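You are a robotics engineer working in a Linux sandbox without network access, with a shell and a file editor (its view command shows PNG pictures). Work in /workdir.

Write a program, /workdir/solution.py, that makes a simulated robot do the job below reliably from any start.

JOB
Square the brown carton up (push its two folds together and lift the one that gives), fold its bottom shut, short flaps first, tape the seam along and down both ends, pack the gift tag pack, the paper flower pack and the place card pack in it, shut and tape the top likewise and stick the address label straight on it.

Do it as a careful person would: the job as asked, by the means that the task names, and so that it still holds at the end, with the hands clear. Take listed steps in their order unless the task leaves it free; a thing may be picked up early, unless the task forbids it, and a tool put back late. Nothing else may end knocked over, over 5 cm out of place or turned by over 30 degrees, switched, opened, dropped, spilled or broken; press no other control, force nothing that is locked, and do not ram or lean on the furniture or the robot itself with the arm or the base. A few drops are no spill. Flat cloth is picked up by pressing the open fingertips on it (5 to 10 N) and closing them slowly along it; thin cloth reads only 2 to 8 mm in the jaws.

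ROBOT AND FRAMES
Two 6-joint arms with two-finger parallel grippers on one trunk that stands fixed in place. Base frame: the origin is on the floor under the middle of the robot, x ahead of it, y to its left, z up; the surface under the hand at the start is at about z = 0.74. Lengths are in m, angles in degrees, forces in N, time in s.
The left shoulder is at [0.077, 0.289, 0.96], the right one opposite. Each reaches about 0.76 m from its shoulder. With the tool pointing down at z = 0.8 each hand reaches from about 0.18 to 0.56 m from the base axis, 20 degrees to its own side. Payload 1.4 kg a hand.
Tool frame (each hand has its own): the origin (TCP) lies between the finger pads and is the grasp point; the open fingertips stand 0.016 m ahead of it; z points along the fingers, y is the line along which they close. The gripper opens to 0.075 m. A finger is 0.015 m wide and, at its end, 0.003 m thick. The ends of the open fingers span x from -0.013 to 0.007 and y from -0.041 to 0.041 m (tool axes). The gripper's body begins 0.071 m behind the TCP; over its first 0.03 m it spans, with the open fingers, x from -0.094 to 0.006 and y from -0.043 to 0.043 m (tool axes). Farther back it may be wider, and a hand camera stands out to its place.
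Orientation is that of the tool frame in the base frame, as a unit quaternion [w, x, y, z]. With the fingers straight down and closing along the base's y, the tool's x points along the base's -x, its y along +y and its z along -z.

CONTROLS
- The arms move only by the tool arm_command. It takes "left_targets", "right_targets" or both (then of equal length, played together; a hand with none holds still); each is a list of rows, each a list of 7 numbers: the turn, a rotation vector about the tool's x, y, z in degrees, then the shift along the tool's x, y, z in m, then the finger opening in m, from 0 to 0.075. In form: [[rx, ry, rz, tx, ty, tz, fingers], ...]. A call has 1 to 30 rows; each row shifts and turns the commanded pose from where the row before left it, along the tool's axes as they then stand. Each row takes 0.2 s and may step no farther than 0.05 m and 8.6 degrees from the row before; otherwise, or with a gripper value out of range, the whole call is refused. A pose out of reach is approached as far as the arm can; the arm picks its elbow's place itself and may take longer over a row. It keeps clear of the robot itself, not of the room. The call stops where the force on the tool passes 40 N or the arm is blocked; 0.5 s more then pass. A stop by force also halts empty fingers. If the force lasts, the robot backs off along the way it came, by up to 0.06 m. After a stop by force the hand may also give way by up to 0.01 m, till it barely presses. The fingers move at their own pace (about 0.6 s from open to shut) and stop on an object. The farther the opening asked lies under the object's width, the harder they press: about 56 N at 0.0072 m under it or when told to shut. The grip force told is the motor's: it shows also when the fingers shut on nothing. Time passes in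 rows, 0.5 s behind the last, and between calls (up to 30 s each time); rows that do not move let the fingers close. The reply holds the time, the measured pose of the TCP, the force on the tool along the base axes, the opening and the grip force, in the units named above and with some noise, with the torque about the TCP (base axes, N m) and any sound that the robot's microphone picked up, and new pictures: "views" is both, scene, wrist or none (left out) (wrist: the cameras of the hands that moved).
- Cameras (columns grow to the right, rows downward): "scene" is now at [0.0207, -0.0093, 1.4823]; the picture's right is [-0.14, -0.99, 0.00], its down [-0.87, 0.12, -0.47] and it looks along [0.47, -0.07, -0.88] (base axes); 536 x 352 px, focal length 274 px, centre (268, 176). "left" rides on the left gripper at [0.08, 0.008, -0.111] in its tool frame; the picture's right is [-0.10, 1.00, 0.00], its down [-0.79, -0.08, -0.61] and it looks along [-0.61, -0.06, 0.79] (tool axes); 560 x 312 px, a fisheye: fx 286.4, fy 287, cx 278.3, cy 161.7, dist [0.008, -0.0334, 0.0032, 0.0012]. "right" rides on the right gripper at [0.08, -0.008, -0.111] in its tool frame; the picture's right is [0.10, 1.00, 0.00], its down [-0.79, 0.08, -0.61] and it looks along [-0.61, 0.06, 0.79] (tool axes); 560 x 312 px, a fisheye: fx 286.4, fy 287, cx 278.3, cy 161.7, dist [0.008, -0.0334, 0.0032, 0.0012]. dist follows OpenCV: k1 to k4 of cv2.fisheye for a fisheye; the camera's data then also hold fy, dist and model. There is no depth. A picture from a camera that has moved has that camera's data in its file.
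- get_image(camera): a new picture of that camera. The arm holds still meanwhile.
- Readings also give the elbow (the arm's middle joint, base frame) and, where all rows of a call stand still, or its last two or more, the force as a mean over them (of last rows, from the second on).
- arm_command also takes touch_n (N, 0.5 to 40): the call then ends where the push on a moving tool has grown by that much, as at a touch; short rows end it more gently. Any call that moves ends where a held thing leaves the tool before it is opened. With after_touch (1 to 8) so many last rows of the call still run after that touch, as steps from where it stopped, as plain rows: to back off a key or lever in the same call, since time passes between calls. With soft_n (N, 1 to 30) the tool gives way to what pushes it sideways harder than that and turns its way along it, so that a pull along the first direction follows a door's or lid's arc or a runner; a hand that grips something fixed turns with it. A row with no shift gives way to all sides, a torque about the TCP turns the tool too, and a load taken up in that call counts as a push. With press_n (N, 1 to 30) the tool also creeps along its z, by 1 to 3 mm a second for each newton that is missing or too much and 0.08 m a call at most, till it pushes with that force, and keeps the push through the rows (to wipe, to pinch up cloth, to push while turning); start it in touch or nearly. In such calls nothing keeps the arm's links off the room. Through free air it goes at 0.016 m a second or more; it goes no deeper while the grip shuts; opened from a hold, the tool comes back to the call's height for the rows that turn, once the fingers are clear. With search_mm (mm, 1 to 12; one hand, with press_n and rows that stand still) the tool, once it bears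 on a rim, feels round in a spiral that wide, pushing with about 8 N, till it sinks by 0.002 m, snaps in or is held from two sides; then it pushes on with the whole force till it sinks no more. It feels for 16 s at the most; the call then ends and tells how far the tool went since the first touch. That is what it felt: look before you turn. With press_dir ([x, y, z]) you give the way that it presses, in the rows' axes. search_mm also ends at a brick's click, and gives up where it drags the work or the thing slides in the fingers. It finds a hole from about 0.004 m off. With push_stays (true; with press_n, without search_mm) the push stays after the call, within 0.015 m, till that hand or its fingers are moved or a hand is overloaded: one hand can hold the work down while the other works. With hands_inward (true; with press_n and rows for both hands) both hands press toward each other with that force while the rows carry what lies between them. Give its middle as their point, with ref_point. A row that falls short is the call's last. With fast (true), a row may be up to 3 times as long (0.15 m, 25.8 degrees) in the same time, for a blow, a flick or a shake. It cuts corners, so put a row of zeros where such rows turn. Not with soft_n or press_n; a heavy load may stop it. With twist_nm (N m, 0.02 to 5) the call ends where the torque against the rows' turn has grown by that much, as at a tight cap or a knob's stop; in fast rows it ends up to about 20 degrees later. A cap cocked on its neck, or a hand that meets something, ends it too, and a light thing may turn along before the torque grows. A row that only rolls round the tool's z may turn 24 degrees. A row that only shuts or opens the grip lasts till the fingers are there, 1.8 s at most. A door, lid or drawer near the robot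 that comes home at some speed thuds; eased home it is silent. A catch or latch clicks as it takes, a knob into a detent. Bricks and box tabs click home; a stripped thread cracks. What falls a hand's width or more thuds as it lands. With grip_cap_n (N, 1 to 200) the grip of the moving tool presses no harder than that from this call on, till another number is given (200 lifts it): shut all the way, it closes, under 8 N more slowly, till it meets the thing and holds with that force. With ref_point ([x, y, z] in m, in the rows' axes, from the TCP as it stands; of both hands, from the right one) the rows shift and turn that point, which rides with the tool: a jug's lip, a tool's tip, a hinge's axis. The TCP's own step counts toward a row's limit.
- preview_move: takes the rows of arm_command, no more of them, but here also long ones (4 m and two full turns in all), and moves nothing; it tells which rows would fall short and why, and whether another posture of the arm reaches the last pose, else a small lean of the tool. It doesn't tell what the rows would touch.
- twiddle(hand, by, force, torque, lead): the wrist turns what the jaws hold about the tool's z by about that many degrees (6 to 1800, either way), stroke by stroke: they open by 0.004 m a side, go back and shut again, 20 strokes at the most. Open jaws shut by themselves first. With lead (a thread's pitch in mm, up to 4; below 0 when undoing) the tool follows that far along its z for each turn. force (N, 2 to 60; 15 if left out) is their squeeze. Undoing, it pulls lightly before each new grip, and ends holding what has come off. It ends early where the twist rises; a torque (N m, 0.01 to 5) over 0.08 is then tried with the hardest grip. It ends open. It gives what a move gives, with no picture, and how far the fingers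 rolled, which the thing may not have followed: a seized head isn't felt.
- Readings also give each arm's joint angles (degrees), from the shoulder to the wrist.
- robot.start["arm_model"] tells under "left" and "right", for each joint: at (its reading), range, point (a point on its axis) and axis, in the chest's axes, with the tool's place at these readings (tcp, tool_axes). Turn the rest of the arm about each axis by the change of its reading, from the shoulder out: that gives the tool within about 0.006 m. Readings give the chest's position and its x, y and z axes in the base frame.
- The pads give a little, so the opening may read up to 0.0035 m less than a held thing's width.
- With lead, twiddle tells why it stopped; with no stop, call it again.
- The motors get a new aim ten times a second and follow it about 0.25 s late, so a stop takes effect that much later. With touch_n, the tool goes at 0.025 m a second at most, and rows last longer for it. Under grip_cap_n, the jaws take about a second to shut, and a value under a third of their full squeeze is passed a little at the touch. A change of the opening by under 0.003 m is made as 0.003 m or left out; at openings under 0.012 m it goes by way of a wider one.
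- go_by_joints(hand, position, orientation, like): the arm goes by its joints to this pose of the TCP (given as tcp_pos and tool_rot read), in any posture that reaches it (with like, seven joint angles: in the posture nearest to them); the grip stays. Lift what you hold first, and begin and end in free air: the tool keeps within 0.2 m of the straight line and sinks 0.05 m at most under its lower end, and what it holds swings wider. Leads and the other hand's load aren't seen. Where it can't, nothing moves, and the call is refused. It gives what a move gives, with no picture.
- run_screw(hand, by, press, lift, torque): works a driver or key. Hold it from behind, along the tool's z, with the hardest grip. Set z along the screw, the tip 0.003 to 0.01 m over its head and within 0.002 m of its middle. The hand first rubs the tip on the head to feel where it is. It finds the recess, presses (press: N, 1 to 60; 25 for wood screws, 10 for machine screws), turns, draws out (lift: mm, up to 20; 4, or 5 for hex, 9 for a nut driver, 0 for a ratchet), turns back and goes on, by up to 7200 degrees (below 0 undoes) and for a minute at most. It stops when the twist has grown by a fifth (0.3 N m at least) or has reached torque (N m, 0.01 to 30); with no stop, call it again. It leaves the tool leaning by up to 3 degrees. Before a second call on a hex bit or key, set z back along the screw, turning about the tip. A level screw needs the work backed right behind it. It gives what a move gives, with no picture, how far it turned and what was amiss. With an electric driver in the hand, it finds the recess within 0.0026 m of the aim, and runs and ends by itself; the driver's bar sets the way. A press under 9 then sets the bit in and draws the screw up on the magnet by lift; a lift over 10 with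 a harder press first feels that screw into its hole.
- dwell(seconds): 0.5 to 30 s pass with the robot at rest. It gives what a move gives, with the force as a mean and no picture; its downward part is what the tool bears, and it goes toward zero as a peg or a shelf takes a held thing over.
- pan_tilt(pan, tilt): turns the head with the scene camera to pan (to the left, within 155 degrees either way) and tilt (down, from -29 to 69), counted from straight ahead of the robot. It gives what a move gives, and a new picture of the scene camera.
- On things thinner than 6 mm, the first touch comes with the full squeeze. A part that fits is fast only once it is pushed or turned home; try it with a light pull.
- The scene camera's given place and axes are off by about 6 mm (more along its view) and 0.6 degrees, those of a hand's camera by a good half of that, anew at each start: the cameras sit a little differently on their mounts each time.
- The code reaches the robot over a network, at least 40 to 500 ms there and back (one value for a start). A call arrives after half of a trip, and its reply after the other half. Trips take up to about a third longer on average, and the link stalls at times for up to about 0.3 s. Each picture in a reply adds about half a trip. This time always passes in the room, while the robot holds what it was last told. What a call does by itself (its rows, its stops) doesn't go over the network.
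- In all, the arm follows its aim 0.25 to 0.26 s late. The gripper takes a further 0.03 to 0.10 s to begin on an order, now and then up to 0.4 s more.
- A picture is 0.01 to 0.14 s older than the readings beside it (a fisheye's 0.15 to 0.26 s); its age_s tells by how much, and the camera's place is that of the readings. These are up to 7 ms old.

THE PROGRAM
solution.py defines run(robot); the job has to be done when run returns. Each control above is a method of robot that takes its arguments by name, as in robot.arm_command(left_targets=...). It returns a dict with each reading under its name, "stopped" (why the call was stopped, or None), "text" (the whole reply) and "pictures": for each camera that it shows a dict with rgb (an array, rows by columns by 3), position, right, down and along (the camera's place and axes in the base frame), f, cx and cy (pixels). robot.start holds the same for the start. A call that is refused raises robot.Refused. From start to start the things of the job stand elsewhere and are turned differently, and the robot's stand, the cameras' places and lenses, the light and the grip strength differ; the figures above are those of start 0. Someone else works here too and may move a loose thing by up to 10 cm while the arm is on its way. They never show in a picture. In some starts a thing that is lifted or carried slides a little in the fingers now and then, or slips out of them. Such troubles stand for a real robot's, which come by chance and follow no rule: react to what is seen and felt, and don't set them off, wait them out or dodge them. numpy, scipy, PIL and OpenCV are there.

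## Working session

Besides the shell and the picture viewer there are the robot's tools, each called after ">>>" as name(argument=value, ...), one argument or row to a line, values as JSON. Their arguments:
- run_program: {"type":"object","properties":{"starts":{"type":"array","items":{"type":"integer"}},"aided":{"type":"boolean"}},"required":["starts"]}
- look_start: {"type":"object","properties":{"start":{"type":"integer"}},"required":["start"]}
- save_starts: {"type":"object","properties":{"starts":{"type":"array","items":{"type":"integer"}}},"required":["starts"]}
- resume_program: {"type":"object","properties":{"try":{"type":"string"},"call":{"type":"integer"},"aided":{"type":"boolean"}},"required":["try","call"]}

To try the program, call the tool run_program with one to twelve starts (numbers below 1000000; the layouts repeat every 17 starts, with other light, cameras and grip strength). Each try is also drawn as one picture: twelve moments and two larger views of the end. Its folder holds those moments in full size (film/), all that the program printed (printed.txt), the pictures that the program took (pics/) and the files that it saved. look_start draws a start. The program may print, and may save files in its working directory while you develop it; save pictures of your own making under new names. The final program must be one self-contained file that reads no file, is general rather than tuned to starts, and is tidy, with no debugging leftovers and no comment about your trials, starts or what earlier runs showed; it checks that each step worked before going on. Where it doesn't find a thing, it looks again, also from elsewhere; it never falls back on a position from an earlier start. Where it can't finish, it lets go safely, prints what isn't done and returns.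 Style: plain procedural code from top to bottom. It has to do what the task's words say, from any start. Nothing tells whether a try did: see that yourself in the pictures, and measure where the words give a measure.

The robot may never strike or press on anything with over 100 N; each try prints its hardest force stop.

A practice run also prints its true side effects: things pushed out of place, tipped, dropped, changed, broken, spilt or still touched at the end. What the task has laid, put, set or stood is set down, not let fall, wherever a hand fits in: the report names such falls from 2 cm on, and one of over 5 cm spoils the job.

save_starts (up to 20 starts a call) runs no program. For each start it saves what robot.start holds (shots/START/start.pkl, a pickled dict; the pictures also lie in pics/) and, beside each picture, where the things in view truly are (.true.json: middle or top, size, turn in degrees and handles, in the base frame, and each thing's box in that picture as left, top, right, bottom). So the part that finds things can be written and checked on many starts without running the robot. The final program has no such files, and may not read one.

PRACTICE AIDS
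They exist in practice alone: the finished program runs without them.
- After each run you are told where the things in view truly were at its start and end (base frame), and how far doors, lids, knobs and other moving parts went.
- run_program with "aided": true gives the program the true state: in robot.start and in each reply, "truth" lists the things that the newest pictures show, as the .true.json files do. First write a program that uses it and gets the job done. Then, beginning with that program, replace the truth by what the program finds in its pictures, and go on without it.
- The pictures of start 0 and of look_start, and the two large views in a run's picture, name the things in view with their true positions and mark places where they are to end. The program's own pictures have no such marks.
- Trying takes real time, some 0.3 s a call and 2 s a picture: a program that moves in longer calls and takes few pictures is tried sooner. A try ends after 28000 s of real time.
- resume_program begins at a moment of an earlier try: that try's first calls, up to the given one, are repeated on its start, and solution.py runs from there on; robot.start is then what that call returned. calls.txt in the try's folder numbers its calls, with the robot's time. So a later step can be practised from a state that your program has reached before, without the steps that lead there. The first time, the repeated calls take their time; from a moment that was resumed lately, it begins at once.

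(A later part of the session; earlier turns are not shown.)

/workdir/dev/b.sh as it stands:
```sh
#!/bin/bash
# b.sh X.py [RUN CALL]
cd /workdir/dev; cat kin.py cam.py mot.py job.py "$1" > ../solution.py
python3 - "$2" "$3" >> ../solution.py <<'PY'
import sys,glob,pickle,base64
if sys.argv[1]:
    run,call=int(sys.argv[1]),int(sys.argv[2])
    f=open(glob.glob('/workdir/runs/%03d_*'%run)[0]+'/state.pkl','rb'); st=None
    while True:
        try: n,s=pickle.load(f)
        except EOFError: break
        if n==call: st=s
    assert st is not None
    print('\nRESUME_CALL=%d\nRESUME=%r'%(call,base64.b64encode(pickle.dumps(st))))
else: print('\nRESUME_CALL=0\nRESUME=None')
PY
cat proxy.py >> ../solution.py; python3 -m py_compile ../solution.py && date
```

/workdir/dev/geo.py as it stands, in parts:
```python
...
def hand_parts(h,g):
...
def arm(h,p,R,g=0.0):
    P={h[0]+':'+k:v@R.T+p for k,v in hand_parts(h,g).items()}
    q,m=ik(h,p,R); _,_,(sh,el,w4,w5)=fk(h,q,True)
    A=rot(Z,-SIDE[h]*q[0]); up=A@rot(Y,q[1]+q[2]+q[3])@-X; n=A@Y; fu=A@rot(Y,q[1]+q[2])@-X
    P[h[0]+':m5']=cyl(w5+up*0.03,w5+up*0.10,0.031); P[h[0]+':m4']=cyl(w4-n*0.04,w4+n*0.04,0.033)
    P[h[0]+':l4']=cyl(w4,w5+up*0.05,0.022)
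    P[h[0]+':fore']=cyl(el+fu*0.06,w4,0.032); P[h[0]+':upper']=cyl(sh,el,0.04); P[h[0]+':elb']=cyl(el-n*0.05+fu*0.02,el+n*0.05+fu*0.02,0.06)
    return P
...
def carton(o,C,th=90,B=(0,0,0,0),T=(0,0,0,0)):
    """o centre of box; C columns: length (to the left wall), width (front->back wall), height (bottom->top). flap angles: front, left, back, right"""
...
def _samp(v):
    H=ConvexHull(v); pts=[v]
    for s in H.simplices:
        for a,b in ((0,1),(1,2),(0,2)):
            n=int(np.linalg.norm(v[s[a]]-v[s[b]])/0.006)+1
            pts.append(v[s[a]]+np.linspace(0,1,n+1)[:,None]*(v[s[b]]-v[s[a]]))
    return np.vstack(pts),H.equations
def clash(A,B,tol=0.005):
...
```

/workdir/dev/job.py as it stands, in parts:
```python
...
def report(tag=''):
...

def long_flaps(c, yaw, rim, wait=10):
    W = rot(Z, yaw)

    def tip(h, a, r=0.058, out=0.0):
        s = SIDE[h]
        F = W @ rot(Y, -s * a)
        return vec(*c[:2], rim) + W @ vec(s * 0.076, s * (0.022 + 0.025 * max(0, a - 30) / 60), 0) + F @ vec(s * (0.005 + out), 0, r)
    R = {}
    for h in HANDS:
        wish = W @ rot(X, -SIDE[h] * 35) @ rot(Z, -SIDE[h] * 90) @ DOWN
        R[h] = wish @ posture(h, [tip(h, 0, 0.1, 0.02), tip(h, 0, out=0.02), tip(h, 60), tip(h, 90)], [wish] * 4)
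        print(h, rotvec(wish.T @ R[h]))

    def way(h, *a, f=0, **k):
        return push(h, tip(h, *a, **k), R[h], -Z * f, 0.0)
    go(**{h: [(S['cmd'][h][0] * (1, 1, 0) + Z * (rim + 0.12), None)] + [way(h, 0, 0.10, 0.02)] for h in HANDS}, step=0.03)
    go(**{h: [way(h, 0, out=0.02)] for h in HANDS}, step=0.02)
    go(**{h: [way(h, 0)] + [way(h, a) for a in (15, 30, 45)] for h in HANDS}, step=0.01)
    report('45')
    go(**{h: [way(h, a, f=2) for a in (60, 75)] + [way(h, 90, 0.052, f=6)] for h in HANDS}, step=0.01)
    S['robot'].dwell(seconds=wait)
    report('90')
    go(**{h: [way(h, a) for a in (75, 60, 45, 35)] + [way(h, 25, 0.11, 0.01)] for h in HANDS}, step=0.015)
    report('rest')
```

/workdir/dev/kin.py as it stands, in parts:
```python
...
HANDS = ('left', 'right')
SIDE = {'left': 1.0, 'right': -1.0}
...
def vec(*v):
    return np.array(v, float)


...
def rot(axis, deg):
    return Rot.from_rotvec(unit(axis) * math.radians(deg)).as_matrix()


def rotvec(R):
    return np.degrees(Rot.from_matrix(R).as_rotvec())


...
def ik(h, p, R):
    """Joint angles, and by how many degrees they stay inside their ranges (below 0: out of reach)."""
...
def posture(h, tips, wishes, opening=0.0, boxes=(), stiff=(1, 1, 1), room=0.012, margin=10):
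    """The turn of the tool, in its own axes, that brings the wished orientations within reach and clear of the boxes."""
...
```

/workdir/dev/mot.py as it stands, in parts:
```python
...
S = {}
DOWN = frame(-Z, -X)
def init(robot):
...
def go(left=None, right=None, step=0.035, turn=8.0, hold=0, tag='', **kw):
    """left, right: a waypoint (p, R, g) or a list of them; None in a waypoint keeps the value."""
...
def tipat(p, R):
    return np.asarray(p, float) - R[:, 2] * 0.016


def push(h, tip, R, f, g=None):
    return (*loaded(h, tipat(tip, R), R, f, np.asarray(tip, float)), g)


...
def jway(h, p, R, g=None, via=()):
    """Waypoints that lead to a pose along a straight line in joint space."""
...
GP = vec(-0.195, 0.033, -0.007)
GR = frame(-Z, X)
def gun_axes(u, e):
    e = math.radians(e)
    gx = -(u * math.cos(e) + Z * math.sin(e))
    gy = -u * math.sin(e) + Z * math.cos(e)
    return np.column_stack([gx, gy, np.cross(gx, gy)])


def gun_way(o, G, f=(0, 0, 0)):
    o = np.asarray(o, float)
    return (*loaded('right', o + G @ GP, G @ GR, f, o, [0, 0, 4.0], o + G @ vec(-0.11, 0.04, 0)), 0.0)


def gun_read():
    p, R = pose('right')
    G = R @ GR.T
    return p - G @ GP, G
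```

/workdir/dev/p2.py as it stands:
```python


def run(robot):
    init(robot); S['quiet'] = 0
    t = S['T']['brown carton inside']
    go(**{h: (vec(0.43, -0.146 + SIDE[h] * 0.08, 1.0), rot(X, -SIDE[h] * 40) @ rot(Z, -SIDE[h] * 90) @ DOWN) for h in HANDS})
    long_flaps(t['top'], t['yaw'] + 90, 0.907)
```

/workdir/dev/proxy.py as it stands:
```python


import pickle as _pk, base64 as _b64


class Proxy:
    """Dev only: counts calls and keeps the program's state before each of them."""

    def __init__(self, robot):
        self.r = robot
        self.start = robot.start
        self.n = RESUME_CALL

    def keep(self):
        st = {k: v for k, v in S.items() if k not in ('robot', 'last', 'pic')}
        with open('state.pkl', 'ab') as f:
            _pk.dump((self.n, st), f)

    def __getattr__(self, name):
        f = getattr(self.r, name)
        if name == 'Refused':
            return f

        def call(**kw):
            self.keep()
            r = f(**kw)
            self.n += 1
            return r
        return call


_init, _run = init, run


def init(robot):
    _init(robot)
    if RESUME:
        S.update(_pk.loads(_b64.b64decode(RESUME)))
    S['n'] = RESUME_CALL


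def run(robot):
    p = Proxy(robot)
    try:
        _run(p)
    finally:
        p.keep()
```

>>> resume_program(
  try="runs/030_start0",
  call=57,
  aided=true,
)

```text
start 0: the program ran to its end; ended at 139 s after 10 calls; force stops 0; side effects: none; picture: runs/031_start0/film.png
truly, at the start (base frame, m): brown carton middle [0.417, -0.15, 0.742], turned -90.0 degrees; gift tag pack middle [0.37, 0.026, 0.752], turned 28.0 degrees; brown carton inside top [0.377, -0.15, 0.818], turned -90.0 degrees; paper flower pack middle [0.328, 0.137, 0.757], turned -158.0 degrees; place card pack middle [0.443, 0.137, 0.755], turned -147.0 degrees; address label middle [0.544, 0.1, 0.815], turned -90.0 degrees; brown carton front bottom flap middle [0.333, -0.15, 0.742], turned to 0.0 degrees (shut 90.0, open 0.0); brown carton left bottom flap middle [0.337, -0.115, 0.748], turned to 0.0 degrees (shut 90.0, open 0.0); brown carton back bottom flap middle [0.333, -0.3, 0.751], turned to 0.0 degrees (shut 90.0, open 0.0); brown carton left wall middle [0.417, -0.115, 0.748], turned to 2.0 degrees (shut 90.0, open 0.0); brown carton back wall middle [0.417, -0.3, 0.751], turned to 178.0 degrees (shut 90.0, open 0.0); brown carton front top flap middle [0.501, -0.15, 0.742], turned to 0.0 degrees (shut 90.0, open 0.0); brown carton left top flap middle [0.497, -0.115, 0.748], turned to 0.0 degrees (shut 90.0, open 0.0); brown carton back top flap middle [0.501, -0.3, 0.751], turned to 0.0 degrees (shut 90.0, open 0.0); label feeder middle [0.577, 0.1, 0.777], turned -90.0 degrees; blue tape gun middle [0.457, -0.515, 0.769], turned 0.0 degrees
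truly, at the end (base frame, m): brown carton middle [0.404, -0.158, 0.861], turned -70.0 degrees; gift tag pack middle [0.37, 0.026, 0.752], turned 28.0 degrees; brown carton inside top [0.476, -0.132, 0.901], turned -70.0 degrees; paper flower pack middle [0.328, 0.137, 0.757], turned -158.0 degrees; place card pack middle [0.443, 0.137, 0.755], turned -147.0 degrees; address label middle [0.544, 0.1, 0.815], turned -90.0 degrees; brown carton front bottom flap middle [0.41, -0.156, 0.945], turned to 9.6 degrees (shut 90.0, open 0.0); brown carton back bottom flap middle [0.522, -0.123, 0.93], turned to 52.2 degrees (shut 90.0, open 0.0); brown carton left bottom flap middle [0.451, -0.066, 0.901], turned to 92.8 degrees (shut 90.0, open 0.0); brown carton right bottom flap middle [0.503, -0.204, 0.903], turned to 90.6 degrees (shut 90.0, open 0.0); brown carton back wall middle [0.551, -0.112, 0.861], turned to 92.6 degrees (shut 90.0, open 0.0); brown carton left wall middle [0.44, -0.03, 0.861], turned to 87.4 degrees (shut 90.0, open 0.0); brown carton right wall middle [0.515, -0.24, 0.861], turned to 87.4 degrees (shut 90.0, open 0.0); brown carton front top flap middle [0.403, -0.158, 0.778], turned to -1.4 degrees (shut 90.0, open 0.0); brown carton back top flap middle [0.549, -0.113, 0.778], turned to 2.7 degrees (shut 90.0, open 0.0); brown carton left top flap middle [0.44, -0.03, 0.782], turned to -0.0 degrees (shut 90.0, open 0.0)
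truly, parts that move: brown carton front bottom flap turns from 90 (shut) to 0 (open) degrees: 0 at the start, -1.3 to 22.1 on the way, 9.6 at the end; brown carton left bottom flap turns from 90 (shut) to 0 (open) degrees: 0 at the start, 0 to 152.9 on the way, 92.8 at the end; brown carton back bottom flap turns from 90 (shut) to 0 (open) degrees: 0 at the start, -1.9 to 90.3 on the way, 52.2 at the end; brown carton left wall turns from 90 (shut) to 0 (open) degrees: 2 at the start, 2 to 87.6 on the way, 87.4 at the end; brown carton back wall turns from 90 (shut) to 0 (open) degrees: 178 at the start, 92.4 to 178 on the way, 92.6 at the end; brown carton front top flap turns from 90 (shut) to 0 (open) degrees: 0 at the start, -8 to 1.3 on the way, -1.4 at the end; brown carton left top flap turns from 90 (shut) to 0 (open) degrees: 0 at the start, 0 to 0 on the way, -0 at the end; brown carton back top flap turns from 90 (shut) to 0 (open) degrees: 0 at the start, 0 to 9.9 on the way, 2.7 at the end
#58 t117  l [ 0.43  -0.069  0.998] e [ 0. -3. -2.] [ 0. -0. -0.] F [4.2, -3.6, 0.5] g 0.0 39.4
#58 t117  r [ 0.43  -0.225  1.002] e [0. 1. 2.] [-0.  0. -0.] F [-4.2, 1.5, -1.5] g 0.0 43.3
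left [-17.2322 -16.7714   3.3211]
right [0.6274 0.0505 0.1038]
   !! reach right -5.5 [  0.  23.  68.  89.  50. -90.]
#59 t119  l [ 0.533 -0.117  1.017] e [ 1. -2.  0.] [ 0. -0. -0.] F [-2.6, 3.1, -1.5] g 0.0 39.6
#59 t119  r [ 0.335 -0.177  1.019] e [ 1.  1. -1.] [0. 0. 0.] F [2.2, 0.1, 1.3] g 0.0 42.6
#60 t120  l [ 0.539 -0.12   0.982] e [ 7. -4.  8.] [-1. -2. -0.] F [3.6, -2.3, 5.5] g 0.0 39.7
#60 t120  r [ 0.334 -0.178  0.977] e [ 1. -1. -2.] [ 0.  0. -0.] F [2.5, 0.7, 0.6] g 0.0 43.1
#61 t122  l [ 0.487 -0.113  0.977] e [17. -5. 16.] [-2. -5.  1.] F [6.1, -3.1, 3.2] g 0.0 39.5
#61 t122  r [ 0.378 -0.18   0.967] e [-17.   5.   2.] [ 1.  5. -1.] F [-6.8, 0.8, 4.2] g 0.0 43.0
#62 pic scene
    45 wall [87.4] [0.358, -0.144, 0.861] -86.0 90 in None bB 28 fB 21 lB 93 rB 91 bT 2 fT -1 lT -0 rT -0 []
#63 t125  l [ 0.463 -0.094  0.929] e [ 20. -19.  29.] [-5. -7. -1.] F [2.0, -0.9, 8.6] g 0.0 39.3
#63 t125  r [ 0.39  -0.2    0.925] e [-17.  10.   5.] [3. 4. 0.] F [-2.4, 1.3, 11.1] g 0.0 43.0
#64 pic scene
    90 wall [87.6] [0.38, -0.149, 0.861] -79.0 90 in [0.455, -0.134, 0.9] bB 90 fB 22 lB 93 rB 91 bT 10 fT -8 lT -0 []
#65 t139  l [ 0.476 -0.115  1.022] e [ 2. -1. -0.] [-0. -0. -0.] F [-2.4, 2.5, -2.4] g 0.0 39.6
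#65 t139  r [ 0.393 -0.176  1.024] e [ 1.  3. -2.] [ 0. -0.  0.] F [-2.0, -0.4, -2.5] g 0.0 43.4
#66 pic scene
    rest wall [87.4] [0.404, -0.158, 0.861] -70.0 90 in [0.476, -0.132, 0.901] bB 52 fB 10 lB 93 rB 91 bT 3 fT -1 lT -0 []
```

```bash
cd /workdir/dev; python3 v.py last 3 1.3 s:@130,20,460,270
```

```text
/workdir/runs/031_start0 4 (1287, 650)
```

View /workdir/pics/a.png

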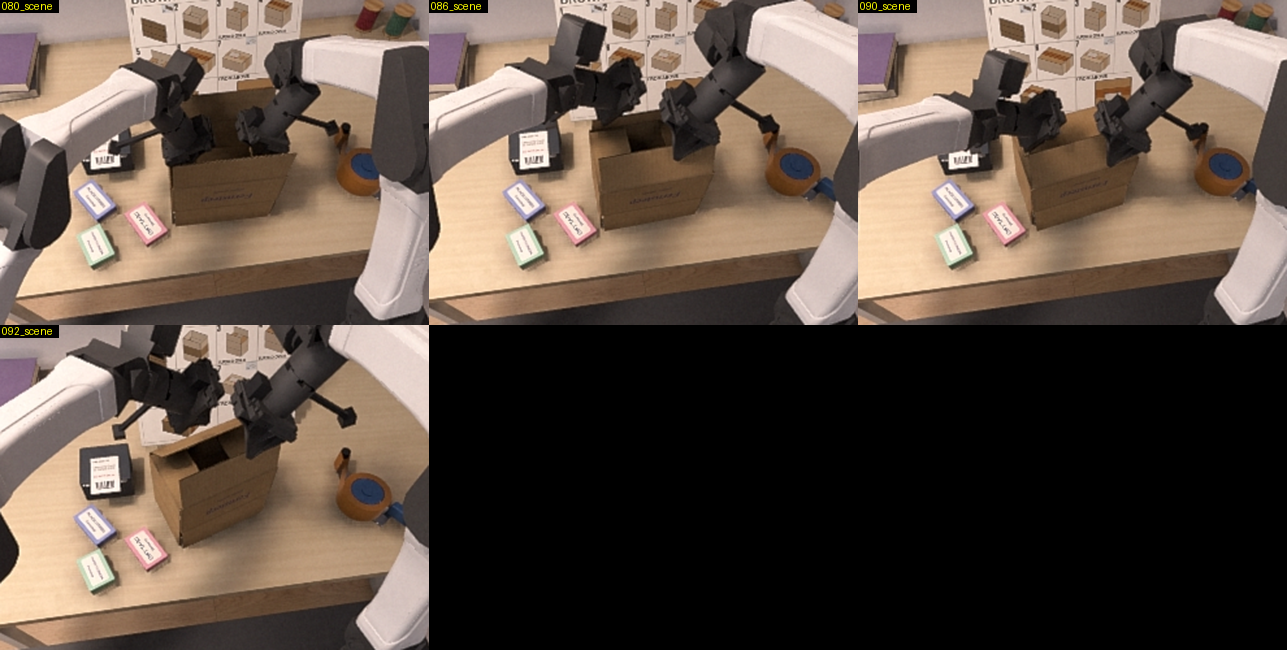

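```bash
cd /workdir/dev; python3 - <<'E'
s=open('job.py').read()
a=s.index("def long_flaps")
s=s[:a]+'''def long_flaps(c, yaw, rim, wait=10):
    W = rot(Z, yaw)

    def tip(h, u, v, w):
        s = SIDE[h]
        return vec(*c[:2], rim + v) + W @ vec(s * (0.081 - u), s * w, 0)
    R = {}
    for h in HANDS:
        wish = W @ rot(X, -SIDE[h] * 47) @ rot(Z, -SIDE[h] * 90) @ DOWN
        R[h] = wish @ posture(h, [tip(h, -0.02, 0.1, 0), tip(h, -0.02, 0.055, 0), tip(h, 0.05, 0.04, 0.01), tip(h, 0.05, 0, 0.04)], [wish] * 4)
        print(h, rotvec(wish.T @ R[h]))

    def way(h, u, v, w, fu=0, fv=0):
        return push(h, tip(h, u, v, w), R[h], W @ vec(-SIDE[h] * fu, 0, -fv), 0.0)

    def run(ways, **kw):
        go(**{h: [way(h, *w) for w in ways] for h in HANDS}, **kw)
    go(**{h: [(S['cmd'][h][0] * (1, 1, 0) + Z * (rim + 0.11), None)] + [way(h, -0.02, 0.10, 0.02)] for h in HANDS}, step=0.03)
    run([(-0.02, 0.055, 0.005)], step=0.02)
    run([(0, 0.055, 0.003, 1, 0), (0.015, 0.055, 0.003, 4, 0), (0.03, 0.052, 0.005, 4, 1.5)], step=0.01)
    report('30')
    run([(0.043, 0.044, 0.012, 3.5, 2.5)], step=0.01)
    report('45')
    run([(0.052, 0.028, 0.022, 2.5, 3.5)], step=0.01)
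    report('60')
    run([(0.054, 0.014, 0.032, 1, 4.5), (0.054, 0.002, 0.04, 0, 7)], step=0.01)
    S['robot'].dwell(seconds=wait)
    report('90')
    run([(0.052, 0.02, 0.04), (0.045, 0.045, 0.04), (0.035, 0.07, 0.05), (0.03, 0.1, 0.08)], step=0.015)
    report('rest')
'''
open('job.py','w').write(s)
E
./b.sh p2.py 30 57
```

```text
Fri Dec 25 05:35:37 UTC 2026
```

>>> resume_program(
  try="runs/030_start0",
  call=57,
  aided=true,
)

```text
start 0: the program ran to its end; ended at 141 s after 14 calls; force stops 0; side effects: none; picture: runs/032_start0/film.png
truly, at the start (base frame, m): brown carton middle [0.417, -0.15, 0.742], turned -90.0 degrees; gift tag pack middle [0.37, 0.026, 0.752], turned 28.0 degrees; brown carton inside top [0.377, -0.15, 0.818], turned -90.0 degrees; paper flower pack middle [0.328, 0.137, 0.757], turned -158.0 degrees; place card pack middle [0.443, 0.137, 0.755], turned -147.0 degrees; address label middle [0.544, 0.1, 0.815], turned -90.0 degrees; brown carton front bottom flap middle [0.333, -0.15, 0.742], turned to 0.0 degrees (shut 90.0, open 0.0); brown carton left bottom flap middle [0.337, -0.115, 0.748], turned to 0.0 degrees (shut 90.0, open 0.0); brown carton back bottom flap middle [0.333, -0.3, 0.751], turned to 0.0 degrees (shut 90.0, open 0.0); brown carton left wall middle [0.417, -0.115, 0.748], turned to 2.0 degrees (shut 90.0, open 0.0); brown carton back wall middle [0.417, -0.3, 0.751], turned to 178.0 degrees (shut 90.0, open 0.0); brown carton front top flap middle [0.501, -0.15, 0.742], turned to 0.0 degrees (shut 90.0, open 0.0); brown carton left top flap middle [0.497, -0.115, 0.748], turned to 0.0 degrees (shut 90.0, open 0.0); brown carton back top flap middle [0.501, -0.3, 0.751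], turned to 0.0 degrees (shut 90.0, open 0.0); label feeder middle [0.577, 0.1, 0.777], turned -90.0 degrees; blue tape gun middle [0.457, -0.515, 0.769], turned 0.0 degrees
truly, at the end (base frame, m): brown carton middle [0.39, -0.164, 0.861], turned -73.0 degrees; gift tag pack middle [0.37, 0.026, 0.752], turned 28.0 degrees; brown carton inside top [0.464, -0.142, 0.901], turned -73.0 degrees; paper flower pack middle [0.328, 0.137, 0.757], turned -158.0 degrees; place card pack middle [0.443, 0.137, 0.755], turned -147.0 degrees; address label middle [0.544, 0.1, 0.815], turned -90.0 degrees; brown carton front bottom flap middle [0.398, -0.161, 0.944], turned to 11.6 degrees (shut 90.0, open 0.0); brown carton back bottom flap middle [0.509, -0.13, 0.93], turned to 53.1 degrees (shut 90.0, open 0.0); brown carton left bottom flap middle [0.443, -0.072, 0.901], turned to 92.8 degrees (shut 90.0, open 0.0); brown carton right bottom flap middle [0.486, -0.213, 0.902], turned to 90.6 degrees (shut 90.0, open 0.0); brown carton left wall middle [0.432, -0.035, 0.861], turned to 89.2 degrees (shut 90.0, open 0.0); brown carton back wall middle [0.538, -0.122, 0.861], turned to 90.8 degrees (shut 90.0, open 0.0); brown carton right wall middle [0.496, -0.25, 0.861], turned to 89.2 degrees (shut 90.0, open 0.0); brown carton left top flap middle [0.432, -0.035, 0.781], turned to -0.0 degrees (shut 90.0, open 0.0); brown carton back top flap middle [0.533, -0.123, 0.777], turned to 8.6 degrees (shut 90.0, open 0.0); brown carton front top flap middle [0.386, -0.165, 0.778], turned to -5.7 degrees (shut 90.0, open 0.0)
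truly, parts that move: brown carton front bottom flap turns from 90 (shut) to 0 (open) degrees: 0 at the start, -1.3 to 28.9 on the way, 11.6 at the end; brown carton left bottom flap turns from 90 (shut) to 0 (open) degrees: 0 at the start, 0 to 152.9 on the way, 92.8 at the end; brown carton back bottom flap turns from 90 (shut) to 0 (open) degrees: 0 at the start, -1.8 to 90.4 on the way, 53.1 at the end; brown carton left wall turns from 90 (shut) to 0 (open) degrees: 2 at the start, 2 to 92.4 on the way, 89.2 at the end; brown carton back wall turns from 90 (shut) to 0 (open) degrees: 178 at the start, 87.6 to 178 on the way, 90.8 at the end; brown carton front top flap turns from 90 (shut) to 0 (open) degrees: 0 at the start, -17.3 to 1.2 on the way, -5.7 at the end; brown carton left top flap turns from 90 (shut) to 0 (open) degrees: 0 at the start, 0 to 0 on the way, -0 at the end; brown carton back top flap turns from 90 (shut) to 0 (open) degrees: 0 at the start, 0 to 19.3 on the way, 8.6 at the end
#58 t117  l [ 0.43  -0.069  0.998] e [ 0. -3. -2.] [ 0. -0. -0.] F [4.2, -3.6, 0.5] g 0.0 39.4
#58 t117  r [ 0.43  -0.225  1.002] e [0. 1. 2.] [-0.  0. -0.] F [-4.2, 1.5, -1.5] g 0.0 43.3
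left [-12.7726 -12.7391   2.1266]
right [-0.0764  0.0046 -0.0949]
   !! reach right -3.0 [  0.  23.  71.  86.  50. -90.]
#59 t119  l [ 0.535 -0.117  1.015] e [ 2. -1.  0.] [0. 0. 0.] F [-6.2, 5.0, -2.3] g 0.0 39.6
#59 t119  r [ 0.336 -0.178  1.017] e [ 2. -0. -1.] [-0.  0. -0.] F [2.8, -1.2, 1.2] g 0.0 42.6
#60 t120  l [ 0.54  -0.134  0.98 ] e [ 8. -3. 11.] [-2. -2. -0.] F [3.4, 0.2, 7.2] g 0.0 39.7
#60 t120  r [ 0.335 -0.164  0.972] e [ 1. -1. -1.] [ 0.  0. -0.] F [0.3, 0.2, 1.2] g 0.0 43.1
#61 t123  l [ 0.484 -0.13   0.965] e [20. -1. 10.] [-1. -5.  1.] F [7.7, -1.9, 1.4] g 0.0 39.5
#61 t123  r [ 0.383 -0.164  0.969] e [-19.   2.  -1.] [ 0.  5. -1.] F [-7.4, -0.6, 3.7] g 0.0 43.0
#62 pic scene
    30 wall [87.4] [0.367, -0.15, 0.861] -84.0 90 in None bB 39 fB 19 lB 93 rB 91 bT 2 fT 1 lT -0 rT -0 []
#63 t124  l [ 0.478 -0.125  0.964] e [27. -6. 20.] [-2. -8.  2.] F [8.7, -1.8, 3.7] g 0.0 39.2
#63 t124  r [ 0.386 -0.167  0.963] e [-26.   8.   3.] [ 3.  8. -1.] F [-8.4, -0.3, 7.6] g 0.0 42.9
#64 pic scene
    45 wall [88.8] [0.366, -0.15, 0.861] -84.0 90 in None bB 43 fB 24 lB 93 rB 91 bT 2 fT 1 lT -0 rT -0 []
#65 t125  l [ 0.473 -0.12   0.956] e [ 28. -13.  30.] [ -5. -10.   1.] F [6.0, -2.7, 6.0] g 0.0 39.2
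#65 t125  r [ 0.386 -0.174  0.95 ] e [-30.  12.   7.] [ 4.  8. -1.] F [-4.1, 1.7, 8.9] g 0.0 43.2
#66 pic scene
    60 wall [90.3] [0.368, -0.15, 0.861] -84.0 90 in None bB 52 fB 29 lB 93 rB 91 bT 3 fT -0 lT -0 rT -0 []
#67 t127  l [ 0.462 -0.1    0.924] e [ 15. -20.  33.] [-6. -7. -2.] F [0.9, -0.4, 9.4] g 0.0 39.6
#67 t127  r [ 0.398 -0.185  0.93 ] e [-7. 23. 19.] [7. 0. 2.] F [-2.1, 6.1, 23.6] g 0.0 43.2
#68 pic scene
    90 wall [92.4] [0.393, -0.15, 0.858] -83.0 90 in None bB 90 fB 24 lB 93 rB 91 bT 19 fT -17 lT -0 rT 0 []
   !! reach right -2.6 [ -5.  13.  87.  86.  43. -97.]
#69 t141  l [ 0.485 -0.057  1.013] e [ 1. -2. -2.] [0. 0. 0.] F [0.2, 0.8, -1.6] g 0.0 39.3
#69 t141  r [ 0.384 -0.236  1.016] e [ 2.  3. -2.] [ 0.  0. -0.] F [-2.7, 1.1, -1.1] g 0.0 43.1
#70 pic scene
    rest wall [89.2] [0.39, -0.164, 0.861] -73.0 90 in [0.464, -0.142, 0.901] bB 53 fB 12 lB 93 rB 91 bT 9 fT -6 lT -0 []
```

```bash
cd /workdir/dev; python3 v.py last 3 1.3 s-3:@130,20,460,270
```

```text
/workdir/runs/032_start0 6 (1287, 325)
```

View /workdir/pics/a.png

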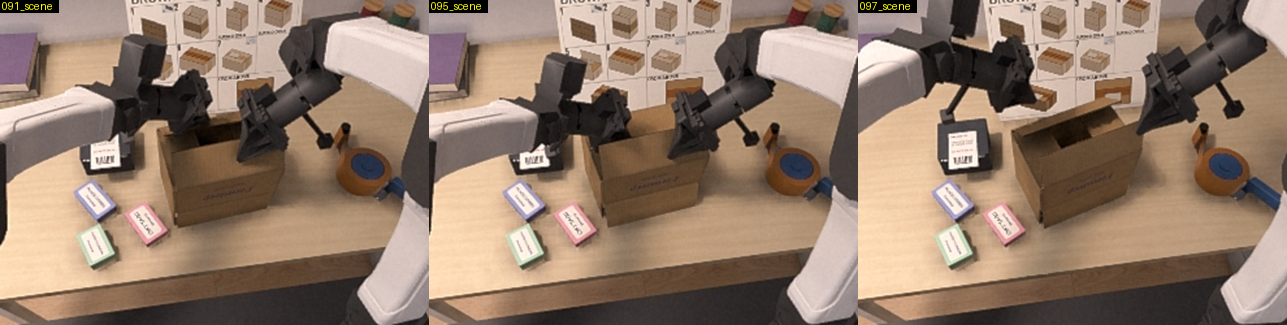

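```bash
cd /workdir/dev
cat > /tmp/b.py <<'E'
exec(open('/workdir/dev/geo.py').read())
def sil(h,R):
    pts=np.vstack([_samp(v)[0] for k,v in hand_parts(h,0).items() if k[0]=='f'])@R.T-R[:,2]*0.016
    u=-SIDE[h]*pts[:,0]
    return [round(pts[np.abs(u-d)<0.003,2].min()*1000) if (np.abs(u-d)<0.003).any() else None for d in (0,0.01,0.02,0.03,0.045,0.06)]
from geo import _samp if False else None
E
cat > /tmp/b.py <<'E'
exec(open('/workdir/dev/geo.py').read())
def sil(h,R):
    pts=np.vstack([_samp(v)[0] for k,v in hand_parts(h,0).items() if k[0]=='f'])@R.T-R[:,2]*0.016
    u=-SIDE[h]*pts[:,0]
    return [round(pts[np.abs(u-d)<0.002,2].min()*1000) if (np.abs(u-d)<0.002).any() else None for d in (0,0.01,0.02,0.03,0.045,0.06)]
c=vec(0.435,-0.15,0.861); rim=0.907
C=np.column_stack([Y,X,-Z])
def tip(h,a,w=0.04):
    s=SIDE[h]; an=math.radians(a); u=0.076*math.sin(an)-0.025; v=max(0.076*math.cos(an)-0.012,u/max(math.tan(an),1e-3))+0.002
    return vec(c[0]+s*(0.076-u),c[1]+s*w,rim+v)
opts={'right':[rot(X,t)@rot(Y,-p)@rot(Z,z)@DOWN for t,p,z in ((35,0,0),(45,0,0),(45,5,20),(50,10,0))],
      'left':[rot(X,-t)@rot(Y,-p)@rot(Z,z)@DOWN for t,p,z in ((45,35,0),(45,35,-90),(45,25,-120),(35,20,-135),(45,15,-140),(50,30,-110))]}
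for h in HANDS:
  for R in opts[h]:
    out=[]
    for a in (0,30,60,90):
        p=tip(h,a)-R[:,2]*0.016; q,m=ik(h,p,R)
        P=arm(h,p,R); K=carton(c,C,90,(a,90,a,90))
        own='c:bB' if h=='left' else 'c:fB'
        out.append('%d %s'%(m,[x for x in clash(P,K,0.008) if not (own in x and ':f' in x[:3])]))
    print(h,sil(h,R),q.round(),out)
E
python3 /tmp/b.py
```

```text
left [-3, -2, 5, 11, 23, None] [ 41.  30. 100.  -5.  86.  58.] ['46 []', '59 []', '57 []', "57 ['l:f+1-c:fB 8', 'l:f+1-c:lB 1', 'l:f-1-c:lB 3']"]
left [-4, 0, 6, 11, 19, 30] [ 49.  31.  96.  -1.  93. -28.] ['42 []', '55 []', "66 ['l:f-1-c:fB 8']", "72 ['l:f+1-c:lB 1', 'l:f-1-c:lB 0']"]
left [-5, 3, 12, 18, 29, 45] [ 47.  31.  95.   5.  83. -59.] ['39 []', '53 []', '55 []', "56 ['l:f+1-c:lB 3', 'l:f-1-c:lB 1']"]
left [-3, 5, 11, 18, 28, 39] [ 48.  35.  83.  23.  84. -78.] ['18 []', '33 []', '35 []', "36 ['l:f+1-c:lB 4', 'l:f-1-c:lB 2']"]
left [-2, 1, 11, 18, 30, 40] [ 44.  31.  92.  13.  72. -82.] ['28 []', '30 []', '32 []', "32 ['l:f+1-c:lB 4', 'l:f-1-c:lB 2']"]
left [-5, -1, 7, 11, 21, 28] [ 47.  29. 101.  -6.  85. -46.] ['48 []', '61 []', '68 []', "69 ['l:f+1-c:lB 2', 'l:f-1-c:lB 0']"]
right [-2, -2, 7, 13, 25, 34] [ 1. 29. 88. 62. 55.  1.] ['12 []', '12 []', '16 []', "20 ['r:f+1-c:rB 6', 'r:f-1-c:rB 4']"]
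right [-2, -2, 5, 10, 19, 26] [-3. 31. 90. 62. 45. -4.] ['13 []', '13 []', "16 ['r:f-1-c:bB 8']", "21 ['r:f+1-c:rB 6', 'r:f-1-c:bB 7', 'r:f-1-c:rB 3']"]
right [-2, 1, 12, 19, 33, 47] [ -2.  24.  97.  53.  45. -17.] ['19 []', '20 []', '25 []', "29 ['r:f+1-c:rB 4', 'r:f-1-c:rB 2']"]
right [-2, -1, 6, 13, 26, 38] [ -5.  22. 105.  43.  40.   4.] ['27 []', '29 []', '31 []', "31 ['r:f+1-c:rB 5', 'r:f-1-c:rB 3']"]
```

```bash
cd /workdir/dev; python3 - <<'E'
s=open('job.py').read()
a=s.index("def long_flaps")
s=s[:a]+'''def long_flaps(c, yaw, rim, wait=10):
    W = rot(Z, yaw)
    R = {'left': W @ rot(X, -45) @ rot(Y, -35) @ rot(Z, -90) @ DOWN, 'right': W @ rot(X, 46) @ rot(Y, -4) @ DOWN}

    def way(h, a, fu=0, fv=0, up=0.0):
        s, an = SIDE[h], math.radians(a)
        u = 0.076 * math.sin(an) - 0.025
        v = max(0.076 * math.cos(an) - 0.008, u / max(math.tan(an), 1e-3) + 0.003)
        return push(h, vec(*c[:2], rim + v + up) + W @ vec(s * (0.076 - u), s * 0.035, 0), R[h], W @ vec(-s * fu, 0, -fv), 0.0)

    def run(ways, **kw):
        go(**{h: [way(h, *w) for w in ways] for h in HANDS}, **kw)
    go(**{h: [(S['cmd'][h][0] * (1, 1, 0) + Z * (rim + 0.11), None)] + jway(h, *way(h, 0, up=0.03)) for h in HANDS}, step=0.03)
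    run([(0, 0, 0, 0.005), (0, 1, 1), (10, 2.5, 6), (20, 3, 8)], step=0.008)
    report('20')
    run([(32, 3, 8), (45, 2, 7)], step=0.01)
    report('45')
    run([(60, 1, 7), (75, 0.5, 7), (90, 0, 8)], step=0.01)
    S['robot'].dwell(seconds=wait)
    report('90')
    run([(75,), (60,), (50,), (45, 0, 0, 0.04)], step=0.015)
    report('rest')
'''
open('job.py','w').write(s)
E
./b.sh p2.py 30 57
```

```text
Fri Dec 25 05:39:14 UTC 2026
```

>>> resume_program(
  try="runs/030_start0",
  call=57,
  aided=true,
)

```text
start 0: the program ran to its end; ended at 142 s after 11 calls; force stops 0; side effects: none; picture: runs/033_start0/film.png
truly, at the start (base frame, m): brown carton middle [0.417, -0.15, 0.742], turned -90.0 degrees; gift tag pack middle [0.37, 0.026, 0.752], turned 28.0 degrees; brown carton inside top [0.377, -0.15, 0.818], turned -90.0 degrees; paper flower pack middle [0.328, 0.137, 0.757], turned -158.0 degrees; place card pack middle [0.443, 0.137, 0.755], turned -147.0 degrees; address label middle [0.544, 0.1, 0.815], turned -90.0 degrees; brown carton front bottom flap middle [0.333, -0.15, 0.742], turned to 0.0 degrees (shut 90.0, open 0.0); brown carton left bottom flap middle [0.337, -0.115, 0.748], turned to 0.0 degrees (shut 90.0, open 0.0); brown carton back bottom flap middle [0.333, -0.3, 0.751], turned to 0.0 degrees (shut 90.0, open 0.0); brown carton left wall middle [0.417, -0.115, 0.748], turned to 2.0 degrees (shut 90.0, open 0.0); brown carton back wall middle [0.417, -0.3, 0.751], turned to 178.0 degrees (shut 90.0, open 0.0); brown carton front top flap middle [0.501, -0.15, 0.742], turned to 0.0 degrees (shut 90.0, open 0.0); brown carton left top flap middle [0.497, -0.115, 0.748], turned to 0.0 degrees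 (shut 90.0, open 0.0); brown carton back top flap middle [0.501, -0.3, 0.751], turned to 0.0 degrees (shut 90.0, open 0.0); label feeder middle [0.577, 0.1, 0.777], turned -90.0 degrees; blue tape gun middle [0.457, -0.515, 0.769], turned 0.0 degrees
truly, at the end (base frame, m): brown carton middle [0.377, -0.125, 0.861], turned -92.0 degrees; gift tag pack middle [0.37, 0.026, 0.752], turned 28.0 degrees; paper flower pack middle [0.328, 0.137, 0.757], turned -158.0 degrees; place card pack middle [0.443, 0.137, 0.755], turned -147.0 degrees; address label middle [0.544, 0.1, 0.815], turned -90.0 degrees; brown carton back bottom flap middle [0.5, -0.136, 0.93], turned to 53.1 degrees (shut 90.0, open 0.0); brown carton front bottom flap middle [0.408, -0.126, 0.93], turned to 53.0 degrees (shut 90.0, open 0.0); brown carton left bottom flap middle [0.455, -0.057, 0.901], turned to 92.8 degrees (shut 90.0, open 0.0); brown carton right bottom flap middle [0.453, -0.204, 0.903], turned to 90.5 degrees (shut 90.0, open 0.0); brown carton back wall middle [0.53, -0.137, 0.861], turned to 92.6 degrees (shut 90.0, open 0.0); brown carton left wall middle [0.458, -0.019, 0.861], turned to 87.4 degrees (shut 90.0, open 0.0); brown carton right wall middle [0.45, -0.242, 0.861], turned to 87.4 degrees (shut 90.0, open 0.0); brown carton back top flap middle [0.528, -0.137, 0.778], turned to 3.8 degrees (shut 90.0, open 0.0); brown carton left top flap middle [0.458, -0.019, 0.782], turned to -0.0 degrees (shut 90.0, open 0.0); brown carton front top flap middle [0.378, -0.125, 0.778], turned to 2.0 degrees (shut 90.0, open 0.0); brown carton right top flap middle [0.449, -0.242, 0.782], turned to -0.0 degrees (shut 90.0, open 0.0)
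truly, parts that move: brown carton front bottom flap turns from 90 (shut) to 0 (open) degrees: 0 at the start, -1.3 to 90.4 on the way, 53 at the end; brown carton left bottom flap turns from 90 (shut) to 0 (open) degrees: 0 at the start, 0 to 152.9 on the way, 92.8 at the end; brown carton back bottom flap turns from 90 (shut) to 0 (open) degrees: 0 at the start, -1.9 to 90.3 on the way, 53.1 at the end; brown carton left wall turns from 90 (shut) to 0 (open) degrees: 2 at the start, 2 to 87.6 on the way, 87.4 at the end; brown carton back wall turns from 90 (shut) to 0 (open) degrees: 178 at the start, 92.4 to 178 on the way, 92.6 at the end; brown carton front top flap turns from 90 (shut) to 0 (open) degrees: 0 at the start, -5.2 to 4.5 on the way, 2 at the end; brown carton left top flap turns from 90 (shut) to 0 (open) degrees: 0 at the start, 0 to 0 on the way, -0 at the end; brown carton back top flap turns from 90 (shut) to 0 (open) degrees: 0 at the start, 0 to 16 on the way, 3.8 at the end
#58 t117  l [ 0.43  -0.069  0.998] e [ 0. -3. -2.] [ 0. -0. -0.] F [4.2, -3.6, 0.5] g 0.0 39.4
#58 t117  r [ 0.43  -0.225  1.002] e [0. 1. 2.] [-0.  0. -0.] F [-4.2, 1.5, -1.5] g 0.0 43.3
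   !! reach right -3.0 [  0.  23.  71.  86.  50. -90.]
#59 t121  l [ 0.528 -0.106  1.012] e [ 0. -1. -2.] [ 0.  0. -0.] F [0.9, 1.0, -0.4] g 0.0 39.6
#59 t121  r [ 0.332 -0.192  1.016] e [ 0.  1. -1.] [-0.  0.  0.] F [-2.0, 0.3, -1.1] g 0.0 42.6
#60 t125  l [ 0.492 -0.102  0.97 ] e [ 19. -14.  29.] [-5. -7.  0.] F [0.5, -0.5, 6.0] g 0.0 39.7
#60 t125  r [ 0.367 -0.198  0.974] e [-5.  8.  8.] [3. 1. 0.] F [-5.8, -0.9, 7.3] g 0.0 43.0
#61 pic scene
    20 wall [87.4] [0.394, -0.127, 0.861] -98.0 91 in None bB 55 fB 12 lB 93 rB 90 bT 15 fT -4 lT -0 rT -0 []
#62 t126  l [ 0.475 -0.096  0.953] e [24. -6. 24.] [-3. -6.  1.] F [5.8, -2.7, 4.4] g 0.0 39.5
#62 t126  r [ 0.389 -0.195  0.96 ] e [-7.  9.  9.] [4. 2. 0.] F [-3.8, 1.0, 5.4] g 0.0 43.0
#63 pic scene
    45 wall [87.4] [0.377, -0.124, 0.861] -92.0 90 in None bB 64 fB 40 lB 93 rB 90 bT 2 fT 4 lT -0 rT -0 []
#64 t128  l [ 0.46  -0.101  0.927] e [ 28. -16.  39.] [-5. -9.  1.] F [-1.2, 4.3, 12.9] g 0.0 39.2
#64 t128  r [ 0.409 -0.195  0.918] e [-1. 10. 11.] [ 4.  1. -1.] F [-0.2, -1.1, 8.1] g 0.0 43.0
#65 pic scene
    90 wall [87.4] [0.377, -0.125, 0.861] -92.0 90 in [0.454, -0.128, 0.901] bB 90 fB 90 lB 93 rB 90 bT 4 fT 4 lT -0 rT -0 []
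#66 t142  l [ 0.475 -0.105  0.999] e [ 1. -0. -3.] [-0.  0.  0.] F [-2.6, 3.2, -1.6] g 0.0 39.9
#66 t142  r [ 0.388 -0.19   1.002] e [ 2.  3. -2.] [ 0.  0. -0.] F [-0.5, -0.5, -1.5] g 0.0 43.6
#67 pic scene
    rest wall [87.4] [0.377, -0.125, 0.861] -92.0 90 in None bB 53 fB 53 lB 93 rB 90 bT 4 fT 2 lT -0 rT -0 []
```

```bash
cd /workdir/dev; python3 v.py last 4 1.1 s-4:@130,20,460,270
```

```text
/workdir/runs/033_start0 5 (1452, 275)
```

View /workdir/pics/a.png

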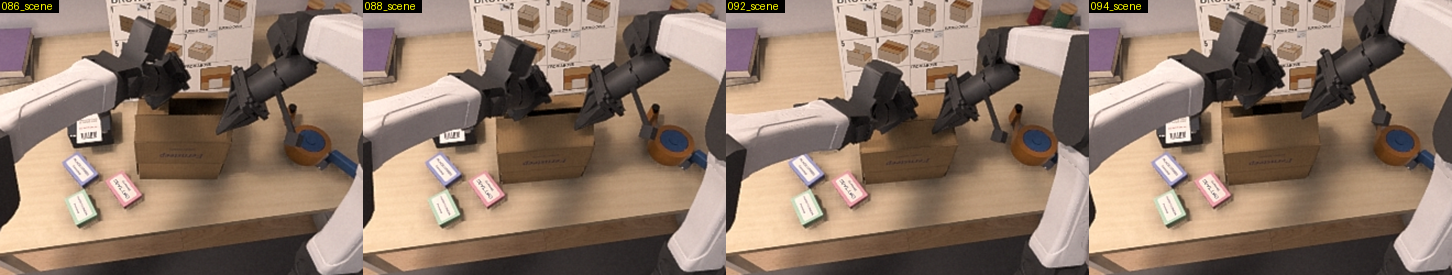

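```bash
cd /workdir/dev; cat >> job.py <<'E'


def get_gun():
    t = S['T']['blue tape gun']
    G = rot(Z, t['yaw'])
    o = np.array(t['centre']) + G @ vec(0.141, -0.05, 0)
    go(right=jway('right', o + G @ GP + Z * 0.10, G @ GR, 0.06), turn=8.5, step=0.045)
    go(right=(o + G @ GP, G @ GR), step=0.02)
    go(right=(None, None, 0.0), hold=2)
    go(right=gun_way(o + Z * 0.17, G), step=0.03)


def hold_seam(c, yaw, rim, w=0.06, f=12):
    W = rot(Z, yaw)
    R = W @ rot(X, -48) @ rot(Z, -90) @ DOWN
    p = vec(*c[:2], rim) + W @ Y * w
    go(left=[(tipat(p + Z * 0.08, R), R, 0.045)])
    go(left=[push('left', p + Z * 0.04, R, -Z * 2), push('left', p + Z * 0.02, R, -Z * 8), push('left', p + Z * 0.003, R, -Z * f)], step=0.012)


def gun_true():
    T = S['T']
    t = T.get('blue tape gun')
    o, G = gun_read()
    print('      gun read', o.round(3), 'true', t['centre'], 'exp', (o - G @ vec(0.141, -0.05, 0)).round(3), [n for n in T if 'tape' in n])
E
cat > p2.py <<'E'


def run(robot):
    init(robot); S['quiet'] = 0
    c, yaw, rim = vec(0.4535, -0.1305, 0), -2, 0.907
    W = rot(Z, yaw); u = W @ Y
    hold_seam(c, yaw, rim)
    report('held')
    go(right=(vec(0.36, -0.33, 1.0), None))
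    get_gun()
    def at(s, z): return c + u * s + Z * (rim + z)
    go(right=jway('right', *gun_way(at(-0.16, 0.05), gun_axes(u, 86))), turn=8.5, step=0.045)
    go(right=gun_way(at(-0.145, -0.05), gun_axes(u, 86)), step=0.02, views='both', hold=1)
    report('by'); gun_true()
    go(right=gun_way(at(-0.124, -0.05), gun_axes(u, 86), u * 4), step=0.01, views='both', hold=1)
    report('wall'); gun_true()
    go(right=gun_way(at(-0.124, 0.0), gun_axes(u, 86), u * 4), step=0.01, views='both', hold=1)
    go(right=[gun_way(at(-0.120, 0.009), gun_axes(u, 80), u * 3 - Z * 3), gun_way(at(-0.11, 0.0135), gun_axes(u, 75), u * 2 - Z * 6), gun_way(at(-0.06, 0.0135), gun_axes(u, 70), u * 2 - Z * 8)], step=0.01, views='both', hold=1)
    report('top'); gun_true()
E
./b.sh p2.py 33 67
```

```text
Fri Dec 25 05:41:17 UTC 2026
```

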